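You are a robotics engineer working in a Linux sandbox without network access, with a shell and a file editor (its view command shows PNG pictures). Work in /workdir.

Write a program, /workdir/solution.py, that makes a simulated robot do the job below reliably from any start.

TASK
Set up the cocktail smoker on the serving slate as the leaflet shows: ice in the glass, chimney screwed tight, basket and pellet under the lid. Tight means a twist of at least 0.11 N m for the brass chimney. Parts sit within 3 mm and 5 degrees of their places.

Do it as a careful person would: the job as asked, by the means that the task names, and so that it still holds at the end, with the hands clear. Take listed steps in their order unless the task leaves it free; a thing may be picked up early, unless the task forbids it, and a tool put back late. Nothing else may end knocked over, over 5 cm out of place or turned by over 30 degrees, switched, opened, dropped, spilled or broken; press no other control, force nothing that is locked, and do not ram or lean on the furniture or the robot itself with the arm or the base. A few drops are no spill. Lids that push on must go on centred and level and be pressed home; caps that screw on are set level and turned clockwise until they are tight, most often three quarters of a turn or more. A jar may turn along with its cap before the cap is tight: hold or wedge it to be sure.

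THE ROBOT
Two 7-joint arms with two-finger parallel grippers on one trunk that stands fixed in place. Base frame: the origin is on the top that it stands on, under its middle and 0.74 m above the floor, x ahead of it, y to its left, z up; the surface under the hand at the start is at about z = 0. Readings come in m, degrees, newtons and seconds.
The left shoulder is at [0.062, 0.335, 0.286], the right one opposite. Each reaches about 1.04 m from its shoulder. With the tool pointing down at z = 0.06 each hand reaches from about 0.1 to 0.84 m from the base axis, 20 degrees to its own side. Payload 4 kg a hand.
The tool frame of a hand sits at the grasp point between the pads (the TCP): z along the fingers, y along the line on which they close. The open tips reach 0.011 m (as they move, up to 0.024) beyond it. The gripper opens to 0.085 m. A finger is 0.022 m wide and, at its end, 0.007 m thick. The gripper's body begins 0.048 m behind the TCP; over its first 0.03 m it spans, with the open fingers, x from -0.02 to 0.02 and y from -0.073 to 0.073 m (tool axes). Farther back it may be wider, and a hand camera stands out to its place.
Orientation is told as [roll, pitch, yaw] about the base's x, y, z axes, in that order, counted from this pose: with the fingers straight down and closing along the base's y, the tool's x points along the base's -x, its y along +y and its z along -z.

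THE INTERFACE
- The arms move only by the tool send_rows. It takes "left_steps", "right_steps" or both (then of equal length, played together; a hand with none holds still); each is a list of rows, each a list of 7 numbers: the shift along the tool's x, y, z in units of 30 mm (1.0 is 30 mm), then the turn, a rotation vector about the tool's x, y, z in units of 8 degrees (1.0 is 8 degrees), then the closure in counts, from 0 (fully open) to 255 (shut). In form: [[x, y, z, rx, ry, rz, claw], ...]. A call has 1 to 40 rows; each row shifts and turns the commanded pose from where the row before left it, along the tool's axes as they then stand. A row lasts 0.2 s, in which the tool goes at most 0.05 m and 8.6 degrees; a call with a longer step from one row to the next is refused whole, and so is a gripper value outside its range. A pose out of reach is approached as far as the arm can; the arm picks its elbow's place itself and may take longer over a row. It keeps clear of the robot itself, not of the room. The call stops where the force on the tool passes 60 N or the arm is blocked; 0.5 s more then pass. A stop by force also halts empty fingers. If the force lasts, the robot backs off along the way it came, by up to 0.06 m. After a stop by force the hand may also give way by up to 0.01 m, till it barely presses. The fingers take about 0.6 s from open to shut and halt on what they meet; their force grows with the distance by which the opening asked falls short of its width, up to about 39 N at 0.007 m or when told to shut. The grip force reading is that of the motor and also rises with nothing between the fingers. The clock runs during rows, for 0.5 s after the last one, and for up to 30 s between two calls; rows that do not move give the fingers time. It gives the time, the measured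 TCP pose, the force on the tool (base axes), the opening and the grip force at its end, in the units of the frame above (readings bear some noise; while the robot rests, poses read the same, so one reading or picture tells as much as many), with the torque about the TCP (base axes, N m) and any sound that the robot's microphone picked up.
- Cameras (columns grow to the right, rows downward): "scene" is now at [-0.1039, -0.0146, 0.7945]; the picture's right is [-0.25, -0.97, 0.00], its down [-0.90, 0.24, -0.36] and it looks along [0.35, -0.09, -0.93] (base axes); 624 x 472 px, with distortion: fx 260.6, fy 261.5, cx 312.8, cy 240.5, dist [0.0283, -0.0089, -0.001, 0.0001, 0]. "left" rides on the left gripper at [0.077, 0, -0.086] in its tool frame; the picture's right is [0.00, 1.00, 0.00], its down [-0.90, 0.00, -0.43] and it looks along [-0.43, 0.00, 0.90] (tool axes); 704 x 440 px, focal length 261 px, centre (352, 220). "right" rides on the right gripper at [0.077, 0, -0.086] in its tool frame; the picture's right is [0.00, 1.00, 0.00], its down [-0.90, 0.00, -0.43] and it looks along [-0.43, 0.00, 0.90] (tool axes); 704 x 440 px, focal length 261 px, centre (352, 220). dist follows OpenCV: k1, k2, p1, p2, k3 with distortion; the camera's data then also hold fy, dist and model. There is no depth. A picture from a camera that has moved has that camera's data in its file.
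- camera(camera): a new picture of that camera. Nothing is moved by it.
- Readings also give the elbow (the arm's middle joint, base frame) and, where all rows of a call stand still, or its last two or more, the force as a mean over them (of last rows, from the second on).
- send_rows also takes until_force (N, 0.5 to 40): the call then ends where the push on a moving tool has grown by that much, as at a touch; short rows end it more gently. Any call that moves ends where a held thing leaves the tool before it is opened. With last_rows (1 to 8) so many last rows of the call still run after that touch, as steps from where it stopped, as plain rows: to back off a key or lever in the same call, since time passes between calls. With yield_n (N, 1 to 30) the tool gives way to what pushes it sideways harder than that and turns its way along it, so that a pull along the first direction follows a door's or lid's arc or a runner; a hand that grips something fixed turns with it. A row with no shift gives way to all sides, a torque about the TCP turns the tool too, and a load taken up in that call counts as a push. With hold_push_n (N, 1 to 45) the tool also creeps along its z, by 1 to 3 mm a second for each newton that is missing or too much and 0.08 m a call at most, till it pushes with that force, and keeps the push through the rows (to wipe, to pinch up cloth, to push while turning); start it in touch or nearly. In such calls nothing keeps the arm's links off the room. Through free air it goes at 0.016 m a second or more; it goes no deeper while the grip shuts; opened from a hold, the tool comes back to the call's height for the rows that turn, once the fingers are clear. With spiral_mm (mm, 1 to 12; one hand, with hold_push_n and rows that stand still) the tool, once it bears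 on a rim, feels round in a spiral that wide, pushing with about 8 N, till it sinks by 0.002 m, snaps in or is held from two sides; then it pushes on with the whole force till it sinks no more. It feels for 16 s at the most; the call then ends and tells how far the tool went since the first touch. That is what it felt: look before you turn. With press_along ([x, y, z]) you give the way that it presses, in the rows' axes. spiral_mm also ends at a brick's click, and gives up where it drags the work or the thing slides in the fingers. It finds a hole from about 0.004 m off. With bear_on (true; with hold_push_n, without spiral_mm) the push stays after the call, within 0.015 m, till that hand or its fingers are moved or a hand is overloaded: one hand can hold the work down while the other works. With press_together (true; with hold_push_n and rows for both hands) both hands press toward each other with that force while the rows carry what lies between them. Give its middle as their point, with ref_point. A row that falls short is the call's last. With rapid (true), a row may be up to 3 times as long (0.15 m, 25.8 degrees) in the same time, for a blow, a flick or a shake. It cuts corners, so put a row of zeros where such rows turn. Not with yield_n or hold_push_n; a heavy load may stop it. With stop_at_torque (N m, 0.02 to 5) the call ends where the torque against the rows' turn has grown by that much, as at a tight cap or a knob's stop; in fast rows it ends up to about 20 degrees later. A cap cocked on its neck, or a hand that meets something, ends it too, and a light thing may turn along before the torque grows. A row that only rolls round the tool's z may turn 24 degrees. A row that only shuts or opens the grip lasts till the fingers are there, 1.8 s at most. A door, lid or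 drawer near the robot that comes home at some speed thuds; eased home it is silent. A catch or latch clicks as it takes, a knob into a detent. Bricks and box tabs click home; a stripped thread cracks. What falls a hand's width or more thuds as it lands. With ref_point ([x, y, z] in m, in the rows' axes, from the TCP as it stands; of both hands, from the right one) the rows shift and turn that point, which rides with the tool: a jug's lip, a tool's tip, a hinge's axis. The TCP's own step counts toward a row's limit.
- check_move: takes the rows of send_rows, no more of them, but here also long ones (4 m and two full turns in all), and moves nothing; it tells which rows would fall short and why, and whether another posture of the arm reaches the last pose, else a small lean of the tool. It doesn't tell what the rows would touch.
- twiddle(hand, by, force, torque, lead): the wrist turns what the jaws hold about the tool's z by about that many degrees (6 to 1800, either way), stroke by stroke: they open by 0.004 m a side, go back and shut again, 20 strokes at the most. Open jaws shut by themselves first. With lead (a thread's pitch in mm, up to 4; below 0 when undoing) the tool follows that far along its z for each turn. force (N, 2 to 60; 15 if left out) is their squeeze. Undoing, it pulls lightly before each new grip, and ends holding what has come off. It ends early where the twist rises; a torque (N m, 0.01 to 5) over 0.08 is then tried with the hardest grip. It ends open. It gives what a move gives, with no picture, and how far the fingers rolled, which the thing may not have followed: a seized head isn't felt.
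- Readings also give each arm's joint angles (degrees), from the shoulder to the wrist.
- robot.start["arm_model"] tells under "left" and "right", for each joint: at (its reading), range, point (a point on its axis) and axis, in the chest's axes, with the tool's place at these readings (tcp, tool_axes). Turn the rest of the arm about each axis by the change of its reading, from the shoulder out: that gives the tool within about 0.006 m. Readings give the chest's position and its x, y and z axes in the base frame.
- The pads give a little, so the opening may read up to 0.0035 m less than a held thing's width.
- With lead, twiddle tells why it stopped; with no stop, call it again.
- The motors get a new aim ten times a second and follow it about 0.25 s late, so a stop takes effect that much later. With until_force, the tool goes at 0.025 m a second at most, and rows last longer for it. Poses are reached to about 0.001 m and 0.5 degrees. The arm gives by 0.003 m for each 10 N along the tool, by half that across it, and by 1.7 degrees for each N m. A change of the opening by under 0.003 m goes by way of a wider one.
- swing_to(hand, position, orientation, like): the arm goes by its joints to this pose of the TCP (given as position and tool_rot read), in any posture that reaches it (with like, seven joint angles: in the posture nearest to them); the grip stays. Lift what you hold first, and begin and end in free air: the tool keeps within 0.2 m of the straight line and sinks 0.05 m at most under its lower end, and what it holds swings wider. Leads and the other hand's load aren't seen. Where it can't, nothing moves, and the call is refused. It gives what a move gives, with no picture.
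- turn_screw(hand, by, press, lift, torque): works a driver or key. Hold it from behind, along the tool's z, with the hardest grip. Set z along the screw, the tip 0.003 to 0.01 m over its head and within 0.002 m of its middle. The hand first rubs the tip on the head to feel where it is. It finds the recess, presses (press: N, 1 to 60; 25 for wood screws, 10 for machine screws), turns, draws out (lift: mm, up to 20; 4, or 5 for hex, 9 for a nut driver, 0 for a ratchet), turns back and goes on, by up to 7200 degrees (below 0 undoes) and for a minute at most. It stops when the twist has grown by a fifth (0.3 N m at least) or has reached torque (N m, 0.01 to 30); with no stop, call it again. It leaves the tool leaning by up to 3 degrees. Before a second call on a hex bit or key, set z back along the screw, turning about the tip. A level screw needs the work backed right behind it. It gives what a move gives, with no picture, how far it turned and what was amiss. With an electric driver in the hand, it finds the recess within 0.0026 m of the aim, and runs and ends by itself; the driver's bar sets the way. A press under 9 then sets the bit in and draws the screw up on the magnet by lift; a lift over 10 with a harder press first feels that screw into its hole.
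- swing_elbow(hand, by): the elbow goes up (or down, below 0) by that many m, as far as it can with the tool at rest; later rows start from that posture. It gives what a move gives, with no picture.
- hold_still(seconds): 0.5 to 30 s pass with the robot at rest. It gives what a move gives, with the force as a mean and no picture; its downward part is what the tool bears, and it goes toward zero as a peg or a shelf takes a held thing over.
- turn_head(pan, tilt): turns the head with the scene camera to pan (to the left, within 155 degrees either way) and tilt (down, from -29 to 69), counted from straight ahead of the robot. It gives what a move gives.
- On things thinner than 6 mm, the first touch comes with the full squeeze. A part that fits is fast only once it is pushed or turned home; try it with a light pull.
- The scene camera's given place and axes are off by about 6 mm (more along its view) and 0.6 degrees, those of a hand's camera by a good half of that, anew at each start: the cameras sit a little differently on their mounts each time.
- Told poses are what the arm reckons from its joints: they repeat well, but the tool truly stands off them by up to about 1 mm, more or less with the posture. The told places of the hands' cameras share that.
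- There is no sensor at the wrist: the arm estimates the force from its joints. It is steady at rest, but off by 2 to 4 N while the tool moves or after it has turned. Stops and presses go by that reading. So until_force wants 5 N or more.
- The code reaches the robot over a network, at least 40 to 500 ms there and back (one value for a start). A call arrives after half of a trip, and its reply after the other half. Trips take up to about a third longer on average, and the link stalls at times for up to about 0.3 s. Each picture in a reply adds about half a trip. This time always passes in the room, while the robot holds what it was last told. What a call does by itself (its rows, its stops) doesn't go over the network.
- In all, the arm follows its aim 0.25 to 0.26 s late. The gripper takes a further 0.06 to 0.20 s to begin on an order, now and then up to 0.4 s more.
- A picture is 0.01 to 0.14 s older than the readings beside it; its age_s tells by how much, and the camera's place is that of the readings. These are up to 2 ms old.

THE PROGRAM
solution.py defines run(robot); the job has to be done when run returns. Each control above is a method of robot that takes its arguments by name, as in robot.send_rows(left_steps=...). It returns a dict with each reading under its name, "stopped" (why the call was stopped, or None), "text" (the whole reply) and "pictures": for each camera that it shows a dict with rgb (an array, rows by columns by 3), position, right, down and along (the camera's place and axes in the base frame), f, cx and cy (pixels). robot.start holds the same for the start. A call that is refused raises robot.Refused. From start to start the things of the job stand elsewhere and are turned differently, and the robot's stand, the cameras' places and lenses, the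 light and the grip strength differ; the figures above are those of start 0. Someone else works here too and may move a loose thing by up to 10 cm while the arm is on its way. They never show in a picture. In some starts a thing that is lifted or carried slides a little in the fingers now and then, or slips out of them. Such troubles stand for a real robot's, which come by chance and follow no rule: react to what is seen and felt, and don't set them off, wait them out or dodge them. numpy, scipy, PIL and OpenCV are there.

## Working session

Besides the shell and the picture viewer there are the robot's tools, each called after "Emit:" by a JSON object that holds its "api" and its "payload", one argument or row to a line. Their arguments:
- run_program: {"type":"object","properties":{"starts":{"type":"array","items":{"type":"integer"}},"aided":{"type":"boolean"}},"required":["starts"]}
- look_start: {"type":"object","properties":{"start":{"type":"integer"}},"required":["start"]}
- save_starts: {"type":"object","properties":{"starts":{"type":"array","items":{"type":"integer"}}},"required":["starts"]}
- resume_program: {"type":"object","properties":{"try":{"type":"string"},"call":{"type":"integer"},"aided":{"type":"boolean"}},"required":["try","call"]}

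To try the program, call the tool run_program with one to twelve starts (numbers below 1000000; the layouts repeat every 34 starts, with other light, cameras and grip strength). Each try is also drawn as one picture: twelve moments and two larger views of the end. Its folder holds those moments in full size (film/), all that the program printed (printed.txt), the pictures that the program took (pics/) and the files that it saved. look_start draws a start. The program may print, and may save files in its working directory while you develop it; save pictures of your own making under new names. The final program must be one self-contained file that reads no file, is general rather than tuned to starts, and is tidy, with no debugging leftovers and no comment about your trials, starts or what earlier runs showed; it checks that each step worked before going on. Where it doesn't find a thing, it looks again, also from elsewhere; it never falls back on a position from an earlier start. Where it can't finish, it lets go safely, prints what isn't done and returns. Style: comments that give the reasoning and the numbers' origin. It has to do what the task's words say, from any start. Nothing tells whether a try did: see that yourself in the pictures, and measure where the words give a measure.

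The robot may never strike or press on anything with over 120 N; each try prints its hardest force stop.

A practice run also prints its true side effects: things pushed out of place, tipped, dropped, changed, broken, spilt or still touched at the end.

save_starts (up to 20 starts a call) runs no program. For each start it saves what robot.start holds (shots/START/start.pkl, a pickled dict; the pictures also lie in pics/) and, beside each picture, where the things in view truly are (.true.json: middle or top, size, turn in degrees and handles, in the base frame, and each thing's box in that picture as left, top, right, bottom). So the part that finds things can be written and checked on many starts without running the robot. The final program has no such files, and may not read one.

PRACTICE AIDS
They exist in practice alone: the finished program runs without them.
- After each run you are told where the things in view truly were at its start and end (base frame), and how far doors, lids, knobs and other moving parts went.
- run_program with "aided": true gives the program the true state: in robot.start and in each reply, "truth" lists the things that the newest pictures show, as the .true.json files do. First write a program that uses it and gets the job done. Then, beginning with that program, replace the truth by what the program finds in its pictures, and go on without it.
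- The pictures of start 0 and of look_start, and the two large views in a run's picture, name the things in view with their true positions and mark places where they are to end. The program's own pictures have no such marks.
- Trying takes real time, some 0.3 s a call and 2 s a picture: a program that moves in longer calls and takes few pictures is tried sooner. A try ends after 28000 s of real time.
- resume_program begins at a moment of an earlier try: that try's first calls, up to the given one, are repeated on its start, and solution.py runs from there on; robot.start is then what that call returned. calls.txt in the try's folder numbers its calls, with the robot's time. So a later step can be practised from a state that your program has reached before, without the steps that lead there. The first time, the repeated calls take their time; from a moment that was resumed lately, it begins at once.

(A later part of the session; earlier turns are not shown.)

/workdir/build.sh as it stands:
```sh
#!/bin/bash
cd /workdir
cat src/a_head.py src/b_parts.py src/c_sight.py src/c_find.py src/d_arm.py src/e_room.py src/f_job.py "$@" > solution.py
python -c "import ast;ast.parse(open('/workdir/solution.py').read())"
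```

Emit:
{"api": "run_program", "payload": {
  "starts": [30022,30024,30025,30026,30028,30029,30031,30032,30034,30035],
  "aided": false
}}

```text
start 30022: the program ran to its end; ended at 1239 s after 601 calls; force stops 0; side effects: none; picture: runs/052_start30022/film.png
truly, at the start (base frame, m): serving slate middle [0.304, -0.097, 0.009], turned -95.0 degrees; rocks glass middle [0.144, 0.086, 0.042], turned -87.0 degrees; ice block middle [0.411, 0.135, 0.018], turned 158.0 degrees; rim seal middle [0.168, -0.161, 0.006], turned 35.0 degrees; smoke top middle [0.425, 0.045, 0.018], turned -90.0 degrees; mesh basket middle [0.219, 0.07, 0.012], turned -167.0 degrees; wood pellet middle [0.259, -0.293, 0.016], turned -129.0 degrees; snuffer lid middle [0.434, -0.062, 0.035], turned -76.0 degrees; bar torch middle [0.409, -0.317, 0.054], turned -111.0 degrees; brass chimney middle [0.425, -0.186, 0.014], turned 18.0 degrees; smoker leaflet middle [0.579, -0.075, 0.133], turned -90.0 degrees; ice dish middle [0.33, 0.105, 0.005], turned -90.0 degrees; thumb nut middle [0.34, 0.215, 0.01], turned -90.0 degrees; button plate middle [0.425, 0.28, 0.014], turned -90.0 degrees; thumb nut middle [0.285, 0.215, 0.01], turned -90.0 degrees; plate rest middle [0.425, 0.28, 0.006], turned -90.0 degrees
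truly, at the end (base frame, m): serving slate middle [0.304, -0.097, 0.009], turned -96.0 degrees; rocks glass middle [0.308, -0.069, 0.05], turned -123.0 degrees; smoke top middle [0.308, -0.069, 0.106], turned -32.0 degrees; snuffer lid middle [0.308, -0.07, 0.159], turned 9.0 degrees; bar torch middle [0.306, -0.155, 0.062], turned -5.0 degrees; valve holder middle [0.32, 0.645, 0.009], turned -90.0 degrees
ice block: the ice block is not held as it should be; looking again
The smoker is set up; its chimney took a twist of 0.27 N m.

start 30024: the program ran to its end; ended at 1073 s after 537 calls; force stops 0; side effects: none; picture: runs/052_start30024/film.png
truly, at the start (base frame, m): serving slate middle [0.352, -0.153, 0.009], turned -83.0 degrees; rocks glass middle [0.257, 0.14, 0.042], turned -81.0 degrees; ice block middle [0.221, 0.014, 0.018], turned 107.0 degrees; rim seal middle [0.182, -0.332, 0.006], turned -10.0 degrees; smoke top middle [0.158, -0.131, 0.018], turned 77.0 degrees; mesh basket middle [0.163, -0.006, 0.012], turned -69.0 degrees; wood pellet middle [0.465, -0.04, 0.016], turned -160.0 degrees; snuffer lid middle [0.472, -0.186, 0.035], turned 20.0 degrees; bar torch middle [0.387, -0.299, 0.054], turned 143.0 degrees; brass chimney middle [0.351, -0.406, 0.014], turned 131.0 degrees; ice dish middle [0.38, 0.055, 0.005], turned -90.0 degrees; thumb nut middle [0.39, 0.165, 0.01], turned -90.0 degrees; thumb nut middle [0.335, 0.165, 0.01], turned -90.0 degrees; smoker leaflet middle [0.629, -0.125, 0.133], turned -90.0 degrees; yellow button middle [0.273, 0.203, 0.007], turned -90.0 degrees; button plate middle [0.475, 0.23, 0.014], turned -90.0 degrees
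truly, at the end (base frame, m): serving slate middle [0.352, -0.152, 0.009], turned -83.0 degrees; rocks glass middle [0.349, -0.123, 0.05], turned -116.0 degrees; smoke top middle [0.348, -0.125, 0.106], turned 81.0 degrees; snuffer lid middle [0.349, -0.124, 0.159], turned -97.0 degrees; bar torch middle [0.368, -0.209, 0.062], turned 7.0 degrees
The smoker is set up; its chimney took a twist of 0.18 N m.

start 30025: the program ran to its end; ended at 1254 s after 671 calls; force stops 0; side effects: none; picture: runs/052_start30025/film.png
truly, at the start (base frame, m): serving slate middle [0.285, -0.151, 0.009], turned -77.0 degrees; rocks glass middle [0.231, 0.035, 0.042], turned -88.0 degrees; ice block middle [0.038, -0.125, 0.018], turned 24.0 degrees; rim seal middle [0.144, -0.163, 0.006], turned 79.0 degrees; smoke top middle [0.425, -0.055, 0.018], turned -90.0 degrees; mesh basket middle [0.41, -0.223, 0.012], turned -77.0 degrees; wood pellet middle [0.182, -0.231, 0.016], turned -178.0 degrees; snuffer lid middle [0.282, -0.351, 0.035], turned 48.0 degrees; bar torch middle [0.372, -0.307, 0.054], turned 119.0 degrees; brass chimney middle [0.175, -0.369, 0.014], turned -1.0 degrees; ice dish middle [0.33, 0.005, 0.005], turned -90.0 degrees; thumb nut middle [0.34, 0.115, 0.01], turned -90.0 degrees; smoker leaflet middle [0.579, -0.175, 0.133], turned -90.0 degrees; thumb nut middle [0.285, 0.115, 0.01], turned -90.0 degrees; button plate middle [0.425, 0.18, 0.014], turned -90.0 degrees; plate rest middle [0.425, 0.18, 0.006], turned -90.0 degrees
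truly, at the end (base frame, m): serving slate middle [0.285, -0.152, 0.009], turned -77.0 degrees; rocks glass middle [0.28, -0.125, 0.05], turned -115.0 degrees; smoke top middle [0.279, -0.125, 0.106], turned -52.0 degrees; snuffer lid middle [0.279, -0.124, 0.159], turned 55.0 degrees; bar torch middle [0.308, -0.206, 0.062], turned 13.0 degrees
rocks glass: stopped in row 14 (right hand): the held thing left the tool; the commanded pose is now the measured one; looking again
The smoker is set up; its chimney took a twist of 0.20 N m.

start 30026: the program ran to its end; ended at 1100 s after 574 calls; force stops 0; side effects: none; picture: runs/052_start30026/film.png
truly, at the start (base frame, m): serving slate middle [0.31, -0.075, 0.009], turned -90.0 degrees; rocks glass middle [0.187, 0.156, 0.042], turned 179.0 degrees; ice block middle [0.18, -0.099, 0.018], turned -78.0 degrees; rim seal middle [0.201, -0.008, 0.006], turned -86.0 degrees; smoke top middle [0.425, 0.045, 0.018], turned -90.0 degrees; mesh basket middle [0.118, 0.057, 0.012], turned 167.0 degrees; wood pellet middle [0.106, -0.154, 0.016], turned 110.0 degrees; snuffer lid middle [0.412, -0.178, 0.035], turned -83.0 degrees; bar torch middle [0.331, -0.212, 0.054], turned 108.0 degrees; brass chimney middle [0.184, -0.185, 0.014], turned 64.0 degrees; smoker leaflet middle [0.579, -0.075, 0.133], turned -90.0 degrees; ice dish middle [0.33, 0.105, 0.005], turned -90.0 degrees; button plate middle [0.425, 0.28, 0.014], turned -90.0 degrees; thumb nut middle [0.34, 0.215, 0.01], turned -90.0 degrees; plate rest middle [0.425, 0.28, 0.006], turned -90.0 degrees; thumb nut middle [0.285, 0.215, 0.01], turned -90.0 degrees
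truly, at the end (base frame, m): serving slate middle [0.31, -0.075, 0.009], turned -90.0 degrees; rocks glass middle [0.312, -0.048, 0.05], turned 141.0 degrees; smoke top middle [0.31, -0.048, 0.106], turned -41.0 degrees; snuffer lid middle [0.31, -0.048, 0.159], turned -88.0 degrees; bar torch middle [0.319, -0.134, 0.062], turned 1.0 degrees; valve holder middle [0.32, 0.645, 0.009], turned -90.0 degrees
The smoker is set up; its chimney took a twist of 0.20 N m.

start 30028: the program ran to its end; ended at 1252 s after 679 calls; force stops 0; side effects: none; picture: runs/052_start30028/film.png
truly, at the start (base frame, m): serving slate middle [0.349, -0.109, 0.009], turned 2.0 degrees; rocks glass middle [0.23, 0.12, 0.042], turned -12.0 degrees; ice block middle [0.21, -0.168, 0.018], turned 44.0 degrees; rim seal middle [0.189, 0.018, 0.006], turned -80.0 degrees; smoke top middle [0.425, 0.045, 0.018], turned -90.0 degrees; mesh basket middle [0.145, -0.299, 0.012], turned -86.0 degrees; wood pellet middle [0.319, -0.342, 0.016], turned -124.0 degrees; snuffer lid middle [0.089, -0.109, 0.035], turned -165.0 degrees; bar torch middle [0.304, -0.21, 0.054], turned 42.0 degrees; brass chimney middle [0.12, -0.228, 0.014], turned -44.0 degrees; smoker leaflet middle [0.579, -0.075, 0.133], turned -90.0 degrees; ice dish middle [0.33, 0.105, 0.005], turned -90.0 degrees
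truly, at the end (base frame, m): serving slate middle [0.35, -0.11, 0.009], turned 2.0 degrees; rocks glass middle [0.323, -0.111, 0.05], turned -43.0 degrees; smoke top middle [0.322, -0.11, 0.106], turned -69.0 degrees; snuffer lid middle [0.321, -0.111, 0.159], turned -133.0 degrees; bar torch middle [0.408, -0.1, 0.062], turned 92.0 degrees; valve holder middle [0.32, 0.645, 0.009], turned -90.0 degrees
bar torch: the bar torch is not held as it should be; looking again
The smoker is set up; its chimney took a twist of 0.22 N m.

start 30029: the program ran to its end; ended at 1090 s after 607 calls; force stops 0; side effects: none; picture: runs/052_start30029/film.png
truly, at the start (base frame, m): serving slate middle [0.271, -0.063, 0.009], turned -86.0 degrees; rocks glass middle [0.202, 0.106, 0.042], turned -81.0 degrees; ice block middle [0.17, 0.011, 0.018], turned -7.0 degrees; rim seal middle [0.12, -0.173, 0.006], turned -174.0 degrees; smoke top middle [0.425, 0.045, 0.018], turned -90.0 degrees; mesh basket middle [0.313, -0.339, 0.012], turned 91.0 degrees; wood pellet middle [0.016, -0.151, 0.016], turned 43.0 degrees; snuffer lid middle [0.413, -0.292, 0.035], turned -60.0 degrees; bar torch middle [0.296, -0.212, 0.054], turned 70.0 degrees; brass chimney middle [0.171, 0.201, 0.014], turned -70.0 degrees; smoker leaflet middle [0.58, -0.063, 0.133], turned -90.0 degrees; ice dish middle [0.33, 0.105, 0.005], turned -90.0 degrees; thumb nut middle [0.34, 0.215, 0.01], turned -90.0 degrees; button plate middle [0.425, 0.28, 0.014], turned -90.0 degrees; thumb nut middle [0.285, 0.215, 0.01], turned -90.0 degrees; plate rest middle [0.425, 0.28, 0.006], turned -90.0 degrees
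truly, at the end (base frame, m): serving slate middle [0.271, -0.063, 0.009], turned -86.0 degrees; rocks glass middle [0.269, -0.033, 0.05], turned -137.0 degrees; smoke top middle [0.269, -0.033, 0.106], turned -21.0 degrees; snuffer lid middle [0.267, -0.032, 0.159], turned -3.0 degrees; bar torch middle [0.283, -0.119, 0.062], turned 4.0 degrees; valve holder middle [0.32, 0.645, 0.009], turned -90.0 degrees
rocks glass: stopped in row 10 (right hand): the held thing left the tool; the commanded pose is now the measured one; looking again
The smoker is set up; its chimney took a twist of 0.29 N m.

start 30031: the program ran to its end; ended at 1024 s after 563 calls; force stops 0; side effects: none; picture: runs/052_start30031/film.png
truly, at the start (base frame, m): serving slate middle [0.317, -0.107, 0.009], turned -88.0 degrees; rocks glass middle [0.202, 0.138, 0.042], turned 76.0 degrees; ice block middle [0.393, 0.15, 0.018], turned 157.0 degrees; rim seal middle [0.202, -0.154, 0.006], turned 171.0 degrees; smoke top middle [0.425, 0.045, 0.018], turned -90.0 degrees; mesh basket middle [0.415, -0.054, 0.012], turned -40.0 degrees; wood pellet middle [0.2, -0.223, 0.016], turned 61.0 degrees; snuffer lid middle [0.198, -0.015, 0.035], turned -29.0 degrees; bar torch middle [0.304, -0.364, 0.054], turned 109.0 degrees; brass chimney middle [0.417, -0.126, 0.014], turned -11.0 degrees; smoker leaflet middle [0.579, -0.075, 0.133], turned -90.0 degrees; ice dish middle [0.33, 0.105, 0.005], turned -90.0 degrees; thumb nut middle [0.34, 0.215, 0.01], turned -90.0 degrees; button plate middle [0.425, 0.28, 0.014], turned -90.0 degrees; plate rest middle [0.425, 0.28, 0.006], turned -90.0 degrees; thumb nut middle [0.285, 0.215, 0.01], turned -90.0 degrees
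truly, at the end (base frame, m): serving slate middle [0.317, -0.107, 0.009], turned -88.0 degrees; rocks glass middle [0.318, -0.079, 0.05], turned 47.0 degrees; smoke top middle [0.317, -0.078, 0.106], turned -33.0 degrees; snuffer lid middle [0.316, -0.078, 0.159], turned -31.0 degrees; bar torch middle [0.328, -0.165, 0.062], turned 2.0 degrees; valve holder middle [0.32, 0.645, 0.009], turned -90.0 degrees
wood pellet: the wood pellet is not where it was; looking again
The smoker is set up; its chimney took a twist of 0.19 N m.

start 30032: the program ran to its end; ended at 1112 s after 587 calls; force stops 0; side effects: none; picture: runs/052_start30032/film.png
truly, at the start (base frame, m): serving slate middle [0.233, -0.252, 0.009], turned -89.0 degrees; rocks glass middle [0.155, 0.039, 0.042], turned 111.0 degrees; ice block middle [0.27, -0.054, 0.022], turned -88.0 degrees; rim seal middle [0.105, -0.12, 0.006], turned 94.0 degrees; smoke top middle [0.372, -0.082, 0.018], turned -88.0 degrees; mesh basket middle [0.366, -0.309, 0.012], turned 24.0 degrees; wood pellet middle [0.046, -0.253, 0.016], turned 69.0 degrees; snuffer lid middle [0.363, -0.186, 0.035], turned 11.0 degrees; bar torch middle [0.193, -0.436, 0.054], turned 24.0 degrees; brass chimney middle [0.108, -0.241, 0.014], turned 48.0 degrees; ice dish middle [0.27, -0.054, 0.005], turned -100.0 degrees; thumb nut middle [0.29, 0.065, 0.01], turned -90.0 degrees; button plate middle [0.375, 0.13, 0.014], turned -90.0 degrees; thumb nut middle [0.235, 0.065, 0.01], turned -90.0 degrees; plate rest middle [0.375, 0.13, 0.006], turned -90.0 degrees; smoker leaflet middle [0.531, -0.227, 0.133], turned -90.0 degrees
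truly, at the end (base frame, m): serving slate middle [0.233, -0.252, 0.009], turned -89.0 degrees; rocks glass middle [0.234, -0.225, 0.05], turned 80.0 degrees; smoke top middle [0.233, -0.224, 0.106], turned -128.0 degrees; snuffer lid middle [0.234, -0.224, 0.159], turned 17.0 degrees; bar torch middle [0.244, -0.309, 0.062], turned 1.0 degrees
mesh basket: it found no way there; nothing moved; looking again
The smoker is set up; its chimney took a twist of 0.19 N m.

start 30034: the program ran to its end; ended at 1030 s after 533 calls; force stops 0; side effects: none; picture: runs/052_start30034/film.png
truly, at the start (base frame, m): serving slate middle [0.36, -0.175, 0.009], turned -90.0 degrees; rocks glass middle [0.126, -0.08, 0.042], turned -7.0 degrees; ice block middle [0.214, 0.024, 0.018], turned 11.0 degrees; rim seal middle [0.229, -0.123, 0.006], turned -80.0 degrees; smoke top middle [0.475, -0.055, 0.018], turned -90.0 degrees; mesh basket middle [0.291, -0.346, 0.012], turned 113.0 degrees; wood pellet middle [0.224, -0.232, 0.016], turned -125.0 degrees; snuffer lid middle [0.478, -0.242, 0.035], turned -176.0 degrees; bar torch middle [0.379, -0.419, 0.054], turned -15.0 degrees; brass chimney middle [0.17, -0.312, 0.014], turned -143.0 degrees; smoker leaflet middle [0.629, -0.175, 0.133], turned -90.0 degrees; ice dish middle [0.38, 0.005, 0.005], turned -90.0 degrees; thumb nut middle [0.39, 0.115, 0.01], turned -90.0 degrees; button plate middle [0.475, 0.18, 0.014], turned -90.0 degrees; plate rest middle [0.475, 0.18, 0.006], turned -90.0 degrees; thumb nut middle [0.335, 0.115, 0.01], turned -90.0 degrees
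truly, at the end (base frame, m): serving slate middle [0.36, -0.175, 0.009], turned -90.0 degrees; rocks glass middle [0.361, -0.148, 0.05], turned 16.0 degrees; smoke top middle [0.362, -0.147, 0.106], turned 13.0 degrees; mesh basket middle [0.362, -0.147, 0.14], turned 130.0 degrees; wood pellet middle [0.361, -0.147, 0.147], turned -117.0 degrees; snuffer lid middle [0.361, -0.147, 0.159], turned 172.0 degrees; bar torch middle [0.37, -0.233, 0.062], turned 0.0 degrees; brass chimney middle [0.362, -0.147, 0.128], turned 112.0 degrees
snuffer lid: the snuffer lid is not where it was; looking again
The smoker is set up; its chimney took a twist of 0.22 N m.

start 30035: the program ran to its end; ended at 1333 s after 702 calls; force stops 0; side effects: none; picture: runs/052_start30035/film.png
truly, at the start (base frame, m): serving slate middle [0.353, -0.119, 0.009], turned -91.0 degrees; rocks glass middle [0.114, 0.046, 0.042], turned 25.0 degrees; ice block middle [0.541, 0.123, 0.018], turned -171.0 degrees; rim seal middle [0.274, 0.061, 0.006], turned -152.0 degrees; smoke top middle [0.475, -0.005, 0.018], turned -90.0 degrees; mesh basket middle [0.431, -0.348, 0.012], turned -54.0 degrees; wood pellet middle [0.488, -0.29, 0.016], turned -147.0 degrees; snuffer lid middle [0.368, -0.28, 0.035], turned 22.0 degrees; bar torch middle [0.128, -0.066, 0.054], turned -165.0 degrees; brass chimney middle [0.159, -0.141, 0.014], turned 157.0 degrees; smoker leaflet middle [0.629, -0.125, 0.133], turned -90.0 degrees; thumb nut middle [0.39, 0.165, 0.01], turned -90.0 degrees; button plate middle [0.475, 0.23, 0.014], turned -90.0 degrees; ice dish middle [0.38, 0.055, 0.005], turned -90.0 degrees; thumb nut middle [0.335, 0.165, 0.01], turned -90.0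 degrees; plate rest middle [0.475, 0.23, 0.006], turned -90.0 degrees
truly, at the end (base frame, m): serving slate middle [0.354, -0.119, 0.009], turned -91.0 degrees; rocks glass middle [0.356, -0.091, 0.05], turned 11.0 degrees; smoke top middle [0.354, -0.091, 0.106], turned -93.0 degrees; snuffer lid middle [0.354, -0.091, 0.159], turned 55.0 degrees; bar torch middle [0.36, -0.178, 0.062], turned -1.0 degrees
smoke top: stopped in row 16 (right hand): the held thing left the tool; the commanded pose is now the measured one; looking again
brass chimney: stopped in row 7 (left hand): the held thing left the tool; the commanded pose is now the measured one; looking again
bar torch: stopped in row 23 (left hand): the held thing left the tool; the commanded pose is now the measured one; looking again
The smoker is set up; its chimney took a twist of 0.26 N m.
```

```bash
cd /workdir; cmp solution.py dev/final_v2.py && echo same; cat > dev/chk.py <<'EOF'
import numpy as np,sys
for l in sys.stdin:
    k,*v=map(float,l.split()); s,g,t,d,to=v[:3],v[3:5],v[5:7],v[7:9],v[9:]
    a=np.radians(s[2]); u=np.array([np.cos(a),np.sin(a)])
    c=np.array(s[:2])-28*u; ct=np.array(s[:2])+58*u
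    b=np.radians(to[2]); w=np.array([np.cos(b),np.sin(b)])
    print(int(k),'glass %.1f top %.1f lid %.1f'%tuple(np.linalg.norm(np.array(p)-c) for p in (g,t,d)),'lid-top %.1f'%np.linalg.norm(np.subtract(d,t)),'torch %.1f mm %.0f deg'%(np.linalg.norm(np.array(to[:2])-9*w-ct),(to[2]-s[2]-90+180)%360-180))
EOF
python dev/chk.py <<'EOF'
30022 304 -97 -96 308 -69 308 -69 308 -70 306 -155 -5
30024 352 -152 -83 349 -123 348 -125 349 -124 368 -209 7
30025 285 -152 -77 280 -125 279 -125 279 -124 308 -206 13
30026 310 -75 -90 312 -48 310 -48 310 -48 319 -134 1
30028 350 -110 2 323 -111 322 -110 321 -111 408 -100 92
30029 271 -63 -86 269 -33 269 -33 267 -32 283 -119 4
30031 317 -107 -88 318 -79 317 -78 316 -78 328 -165 2
30032 233 -252 -89 234 -225 233 -224 234 -224 244 -309 1
30034 360 -175 -90 361 -148 362 -147 361 -147 370 -233 0
30035 354 -119 -91 356 -91 354 -91 354 -91 360 -178 -1
EOF
grep -n -i "refus" runs/052_start30032/calls.txt | head; grep swing runs/052_start30032/calls.txt | tr '\n' ';'; ls runs/052_start30029/pics | grep png | tail -18 | tr '\n' ' '
```

```text
same
30022 glass 1.1 top 1.1 lid 1.4 lid-top 1.0 torch 1.0 mm 1 deg
30024 glass 1.3 top 1.0 lid 0.5 lid-top 1.4 torch 0.5 mm 0 deg
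30025 glass 1.3 top 0.4 lid 0.8 lid-top 1.0 torch 1.3 mm 0 deg
30026 glass 2.2 top 1.0 lid 1.0 lid-top 0.0 torch 1.2 mm 1 deg
30028 glass 1.0 top 1.0 lid 1.0 lid-top 1.4 torch 1.1 mm 0 deg
30029 glass 2.1 top 2.1 lid 3.7 lid-top 2.2 torch 1.6 mm 0 deg
30031 glass 2.0 top 1.4 lid 1.0 lid-top 1.0 torch 0.3 mm 0 deg
30032 glass 1.8 top 0.5 lid 1.5 lid-top 1.0 torch 1.3 mm 0 deg
30034 glass 1.4 top 2.0 lid 1.0 lid-top 1.0 torch 1.0 mm 0 deg
30035 glass 1.5 top 0.5 lid 0.5 lid-top 0.0 torch 2.2 mm 0 deg
2 10.0 s swing_to;6 19.5 s swing_to;7 23.1 s swing_to;19 45.4 s swing_to;20 49.2 s swing_to;21 52.6 s swing_to;31 83.9 s swing_to;44 116.8 s swing_to;45 120.3 s swing_to;46 123.7 s swing_to;58 177.9 s swing_to;69 200.2 s swing_to;70 203.6 s swing_to;71 207.0 s swing_to;94 243.9 s swing_to;105 266.8 s swing_to;116 287.9 s swing_to;155 347.8 s swing_to;178 384.7 s swing_to;189 407.2 s swing_to;200 428.4 s swing_to;231 476.1 s swing_to;263 529.0 s swing_to;324 666.4 s swing_to;354 719.2 s swing_to;376 749.6 s swing_to;387 768.3 s swing_to;388 771.7 s swing_to;389 775.1 s swing_to;401 807.2 s swing_to;412 824.1 s swing_to;413 827.4 s swing_to;414 830.8 s swing_to;439 872.6 s swing_to;450 894.1 s swing_to;468 923.7 s swing_to;539 1036.5 s swing_to;552 1061.6 s swing_to;553 1065.2 s swing_to;554 1068.6 s swing_to;585 1108.0 s swing_to;586 1111.4 s swing_to;554_left.png 558_left.png 566_left.png 570_left.png 581_right.png 584_right.png 588_right.png 591_right.png 604_right.png 608_right.png 616_right.png 620_right.png 628_right.png 631_right.png 635_right.png 638_right.png 647_right.png 651_right.png 
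```

```bash
cd /workdir; ./build.sh dev/wrap.py; python - <<'EOF'
import cv2, numpy as np
n=['570_left','581_right','584_right','588_right','591_right','604_right']
ims=[cv2.imread(f'runs/052_start30029/pics/{k}.png') for k in n]
cv2.imwrite('/tmp/m.png',np.vstack([np.hstack(ims[i:i+2]) for i in (0,2,4)]))
EOF
sed -n 535,562p runs/052_start30029/calls.txt | tr '\n' ';'
```

```text
535 985.0 s send_rows;536 986.4 s send_rows;537 986.5 s camera;538 987.7 s send_rows;539 988.5 s check_move;540 993.0 s send_rows;541 993.1 s camera;542 993.5 s check_move;543 995.4 s send_rows;544 995.5 s camera;545 1002.5 s send_rows;546 1003.4 s send_rows;547 1004.8 s send_rows;548 1005.5 s send_rows;549 1006.7 s send_rows;550 1007.1 s check_move;551 1008.8 s send_rows;552 1011.6 s swing_to;553 1011.6 s check_move;554 1011.9 s check_move;555 1017.0 s send_rows;556 1017.8 s send_rows;557 1017.9 s camera;558 1018.0 s check_move;559 1018.1 s check_move;560 1023.5 s send_rows;561 1023.5 s camera;562 1024.0 s check_move;
```

View /tmp/m.png

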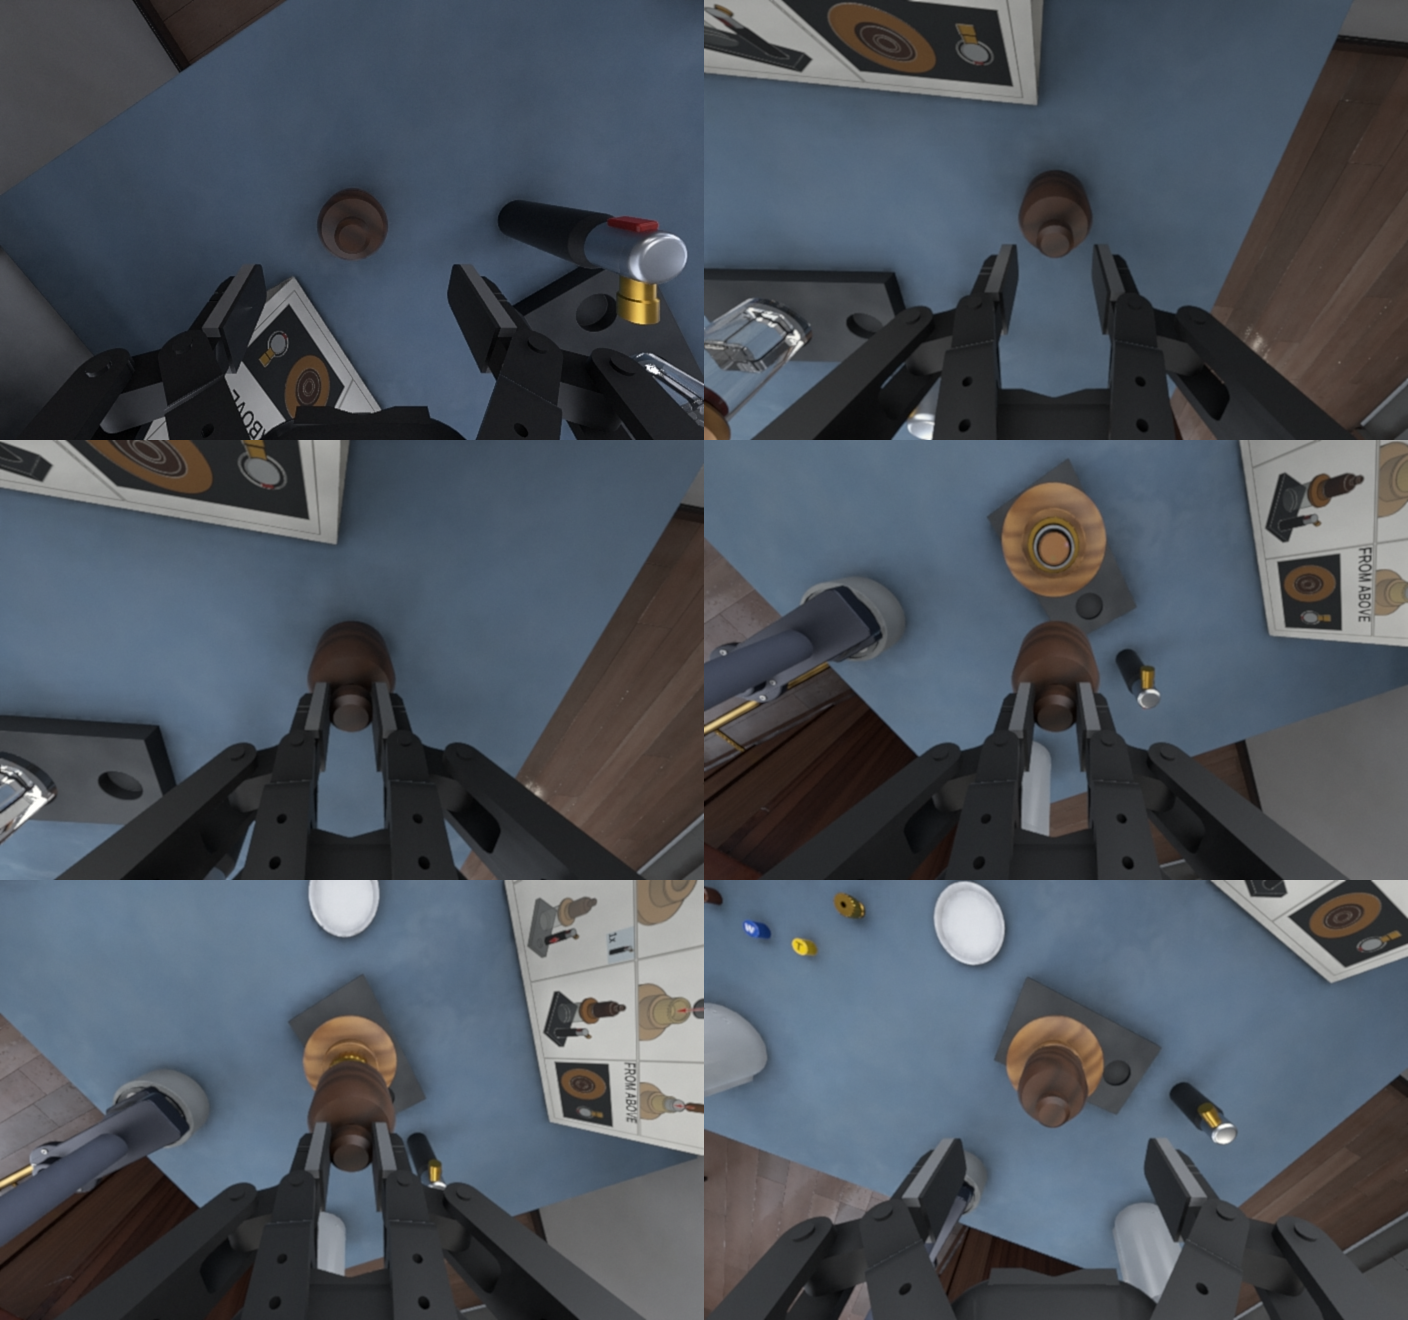

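Emit:
{"api": "run_program", "payload": {
  "starts": [30029,30032],
  "aided": true
}}

```text
start 30029: the program ran to its end; ended at 1041 s after 587 calls; force stops 0; side effects: none; picture: runs/053_start30029/film.png
truly, at the start (base frame, m): serving slate middle [0.271, -0.063, 0.009], turned -86.0 degrees; rocks glass middle [0.202, 0.106, 0.042], turned -81.0 degrees; ice block middle [0.17, 0.011, 0.018], turned -7.0 degrees; rim seal middle [0.12, -0.173, 0.006], turned -174.0 degrees; smoke top middle [0.425, 0.045, 0.018], turned -90.0 degrees; mesh basket middle [0.313, -0.339, 0.012], turned 91.0 degrees; wood pellet middle [0.016, -0.151, 0.016], turned 43.0 degrees; snuffer lid middle [0.413, -0.292, 0.035], turned -60.0 degrees; bar torch middle [0.296, -0.212, 0.054], turned 70.0 degrees; brass chimney middle [0.171, 0.201, 0.014], turned -70.0 degrees; smoker leaflet middle [0.58, -0.063, 0.133], turned -90.0 degrees; ice dish middle [0.33, 0.105, 0.005], turned -90.0 degrees; thumb nut middle [0.34, 0.215, 0.01], turned -90.0 degrees; button plate middle [0.425, 0.28, 0.014], turned -90.0 degrees; thumb nut middle [0.285, 0.215, 0.01], turned -90.0 degrees; plate rest middle [0.425, 0.28, 0.006], turned -90.0 degrees
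truly, at the end (base frame, m): serving slate middle [0.271, -0.063, 0.009], turned -86.0 degrees; rocks glass middle [0.27, -0.033, 0.05], turned -88.0 degrees; smoke top middle [0.269, -0.034, 0.106], turned -16.0 degrees; snuffer lid middle [0.269, -0.033, 0.159], turned -16.0 degrees; bar torch middle [0.283, -0.12, 0.062], turned 3.0 degrees; valve holder middle [0.32, 0.645, 0.009], turned -90.0 degrees
rocks glass: stopped in row 8 (right hand): the held thing left the to
The smoker is set up; its chimney took a twist of 0.26 N m.
cpu 89 pics 104

start 30032: the program ran to its end; ended at 1136 s after 600 calls; force stops 0; side effects: none; picture: runs/053_start30032/film.png
truly, at the start (base frame, m): serving slate middle [0.233, -0.252, 0.009], turned -89.0 degrees; rocks glass middle [0.155, 0.039, 0.042], turned 111.0 degrees; ice block middle [0.27, -0.054, 0.022], turned -88.0 degrees; rim seal middle [0.105, -0.12, 0.006], turned 94.0 degrees; smoke top middle [0.372, -0.082, 0.018], turned -88.0 degrees; mesh basket middle [0.366, -0.309, 0.012], turned 24.0 degrees; wood pellet middle [0.046, -0.253, 0.016], turned 69.0 degrees; snuffer lid middle [0.363, -0.186, 0.035], turned 11.0 degrees; bar torch middle [0.193, -0.436, 0.054], turned 24.0 degrees; brass chimney middle [0.108, -0.241, 0.014], turned 48.0 degrees; ice dish middle [0.27, -0.054, 0.005], turned -100.0 degrees; thumb nut middle [0.29, 0.065, 0.01], turned -90.0 degrees; button plate middle [0.375, 0.13, 0.014], turned -90.0 degrees; thumb nut middle [0.235, 0.065, 0.01], turned -90.0 degrees; plate rest middle [0.375, 0.13, 0.006], turned -90.0 degrees; smoker leaflet middle [0.531, -0.227, 0.133], turned -90.0 degrees
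truly, at the end (base frame, m): serving slate middle [0.233, -0.252, 0.009], turned -89.0 degrees; rocks glass middle [0.234, -0.225, 0.05], turned 130.0 degrees; smoke top middle [0.234, -0.225, 0.106], turned -131.0 degrees; snuffer lid middle [0.235, -0.224, 0.159], turned 5.0 degrees; bar torch middle [0.244, -0.311, 0.062], turned 1.0 degrees
wood pellet: the wood pellet is not where it was; looking again
The smoker is set up; its chimney took a twist of 0.30 N m.
cpu 82 pics 103
```

```bash
cd /workdir; ./build.sh; grep "DONE" runs/053_start30029/out.txt | cut -c1-130; sed -n '/DONE wood/,/DONE snuffer/p' runs/053_start30029/out.txt | cut -c1-130; echo; grep -v "^  [a-zS]" runs/053_start30032/out.txt | cut -c1-130
```

```text
DONE rocks glass off [0.5 -0.0 1.7] true rel[-0.0 0.1] z0.0 axis [0.5 -0.0] [-0.0 0.1] t 337.4 #156
DONE ice block off [-0.3 -0.1 0.0] true rel[0.0 0.0] z0.0 axis [0.3 -0.5] [-0.0 0.1] t 406.9 #201
DONE rim seal off [0.1 -0.8 0.9] true rel[0.0 0.0] z0.0 axis [0.4 -0.7] [-0.0 0.1] t 495.2 #247
DONE smoke top off [0.4 0.4 0.7] true rel[1.0 0.0] z0.0 axis [0.9 -0.1] [1.0 0.1] t 548.1 #286
DONE brass chimney off [-0.2 -0.3 -4.0] true rel[0.0 0.0] z0.0 axis [0.2 -0.2] [-0.0 1.1] t 780.7 #416
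DONE mesh basket off [-0.3 -0.2 1.4] true rel[0.0 0.0] z0.0 axis [-0.2 0.0] [-0.0 1.1] t 851.6 #461
DONE wood pellet off [-0.9 0.3 0.1] true rel[-1.0 0.0] z0.0 axis [-1.0 0.4] [-1.0 1.1] t 916.9 #503
DONE snuffer lid off [-0.4 0.9 0.6] true rel[0.0 1.0] z0.0 axis [-0.3 1.0] [-0.0 2.1] t 986.8 #547
DONE bar torch off [-0.6 0.1 0.0] true rel[-0.8 0.4] z0.0 axis [5.0 -85.7] [5.2 -85.4] t 1029.0 #583
DONE wood pellet off [-0.9 0.3 0.1] true rel[-1.0 0.0] z0.0 axis [-1.0 0.4] [-1.0 1.1] t 916.9 #503
  seen snuffer lid l v88 1 q0.39 [413.6 -291.5 0.0] tilt 0.2 err[0.6 0.5 0.0] ttilt 0
  plan right [182.   0.] [229.   0.] cost 0.0
  take snuffer lid v90 q0.49 moved [-1.5 0.1 -0.0] err[-0.9 0.7 0.0] ttilt 0
  put_in smoke top v93 q0.73 moved [0.1 -0.1 0.2] err[-0.2 0.3 0.5] ttilt 0
  down [0.2 0.3 -0.0] F [-1.2  1.1 -1. ] true rel[1.0 0.0] z0.0
  seen snuffer lid r v94 1 q0.47 [268.2 -32.6 124.6] tilt 0.2 err[-0.8 0.4 0.6] ttilt 0
DONE snuffer lid off [-0.4 0.9 0.6] true rel[0.0 1.0] z0.0 axis [-0.3 1.0] [-0.0 2.1] t 986.8 #547

 
DONE rocks glass off [1.0 -0.4 1.0] true rel[1.5 0.0] z0.0 axis [1.0 -0.4] [1.5 0.0] t 236.6 #98
DONE ice block off [-0.9 -0.8 0.0] true rel[-1.0 -1.0] z0.0 axis [0.1 -1.4] [0.5 -1.0] t 334.3 #156
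DONE rim seal off [0.1 -0.1 -0.3] true rel[0.0 0.0] z0.0 axis [0.8 -0.2] [1.5 0.0] t 405.6 #198
DONE smoke top off [-0.5 -0.9 -0.1] true rel[-1.0 -1.0] z0.0 axis [0.5 -1.7] [0.5 -2.0] t 472.4 #240
DONE brass chimney off [-0.1 0.0 -4.4] true rel[0.0 0.0] z0.0 axis [0.3 -0.3] [1.5 -1.0] t 713.9 #362
   #375 check_move ['(row 1: joint 4 at its end (1 is at the shoul']++++++
   #382 send_rows ['left hand out of reach, approached as far as the arm can: row 3 (row 3: joint 4 at its end (1 is at ']
DONE mesh basket off [0.1 0.3 0.1] true rel[0.0 1.0] z0.0 axis [0.3 0.3] [1.5 0.0] t 801.9 #416
wood pellet: the wood pellet is not where it was; looking again
   #427 check_move ['(row 3: joint 6 at its end (1 is at the shoul']++++++
   #434 send_rows ['left hand out of reach, approached as far as the arm can: row 10 (row 10: joint 6 at its end (1 is a']
   #475 check_move ['(row 8: the arm would meet the other arm; sho']
DONE wood pellet off [-0.1 0.1 -0.7] true rel[-1.0 0.0] z0.0 axis [0.1 0.1] [0.5 0.0] t 972.4 #506
DONE snuffer lid off [1.2 0.2 -0.2] true rel[1.0 1.0] z0.0 axis [1.4 0.0] [2.5 0.0] t 1056.6 #551
DONE bar torch off [0.6 -0.1 -1.1] true rel[1.2 -1.2] z0.0 axis [1.7 -86.1] [2.7 -87.1] t 1127.6 #596
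The smoker is set up; its chimney took a twist of 0.30 N m.
cpu 82 pics 103
```

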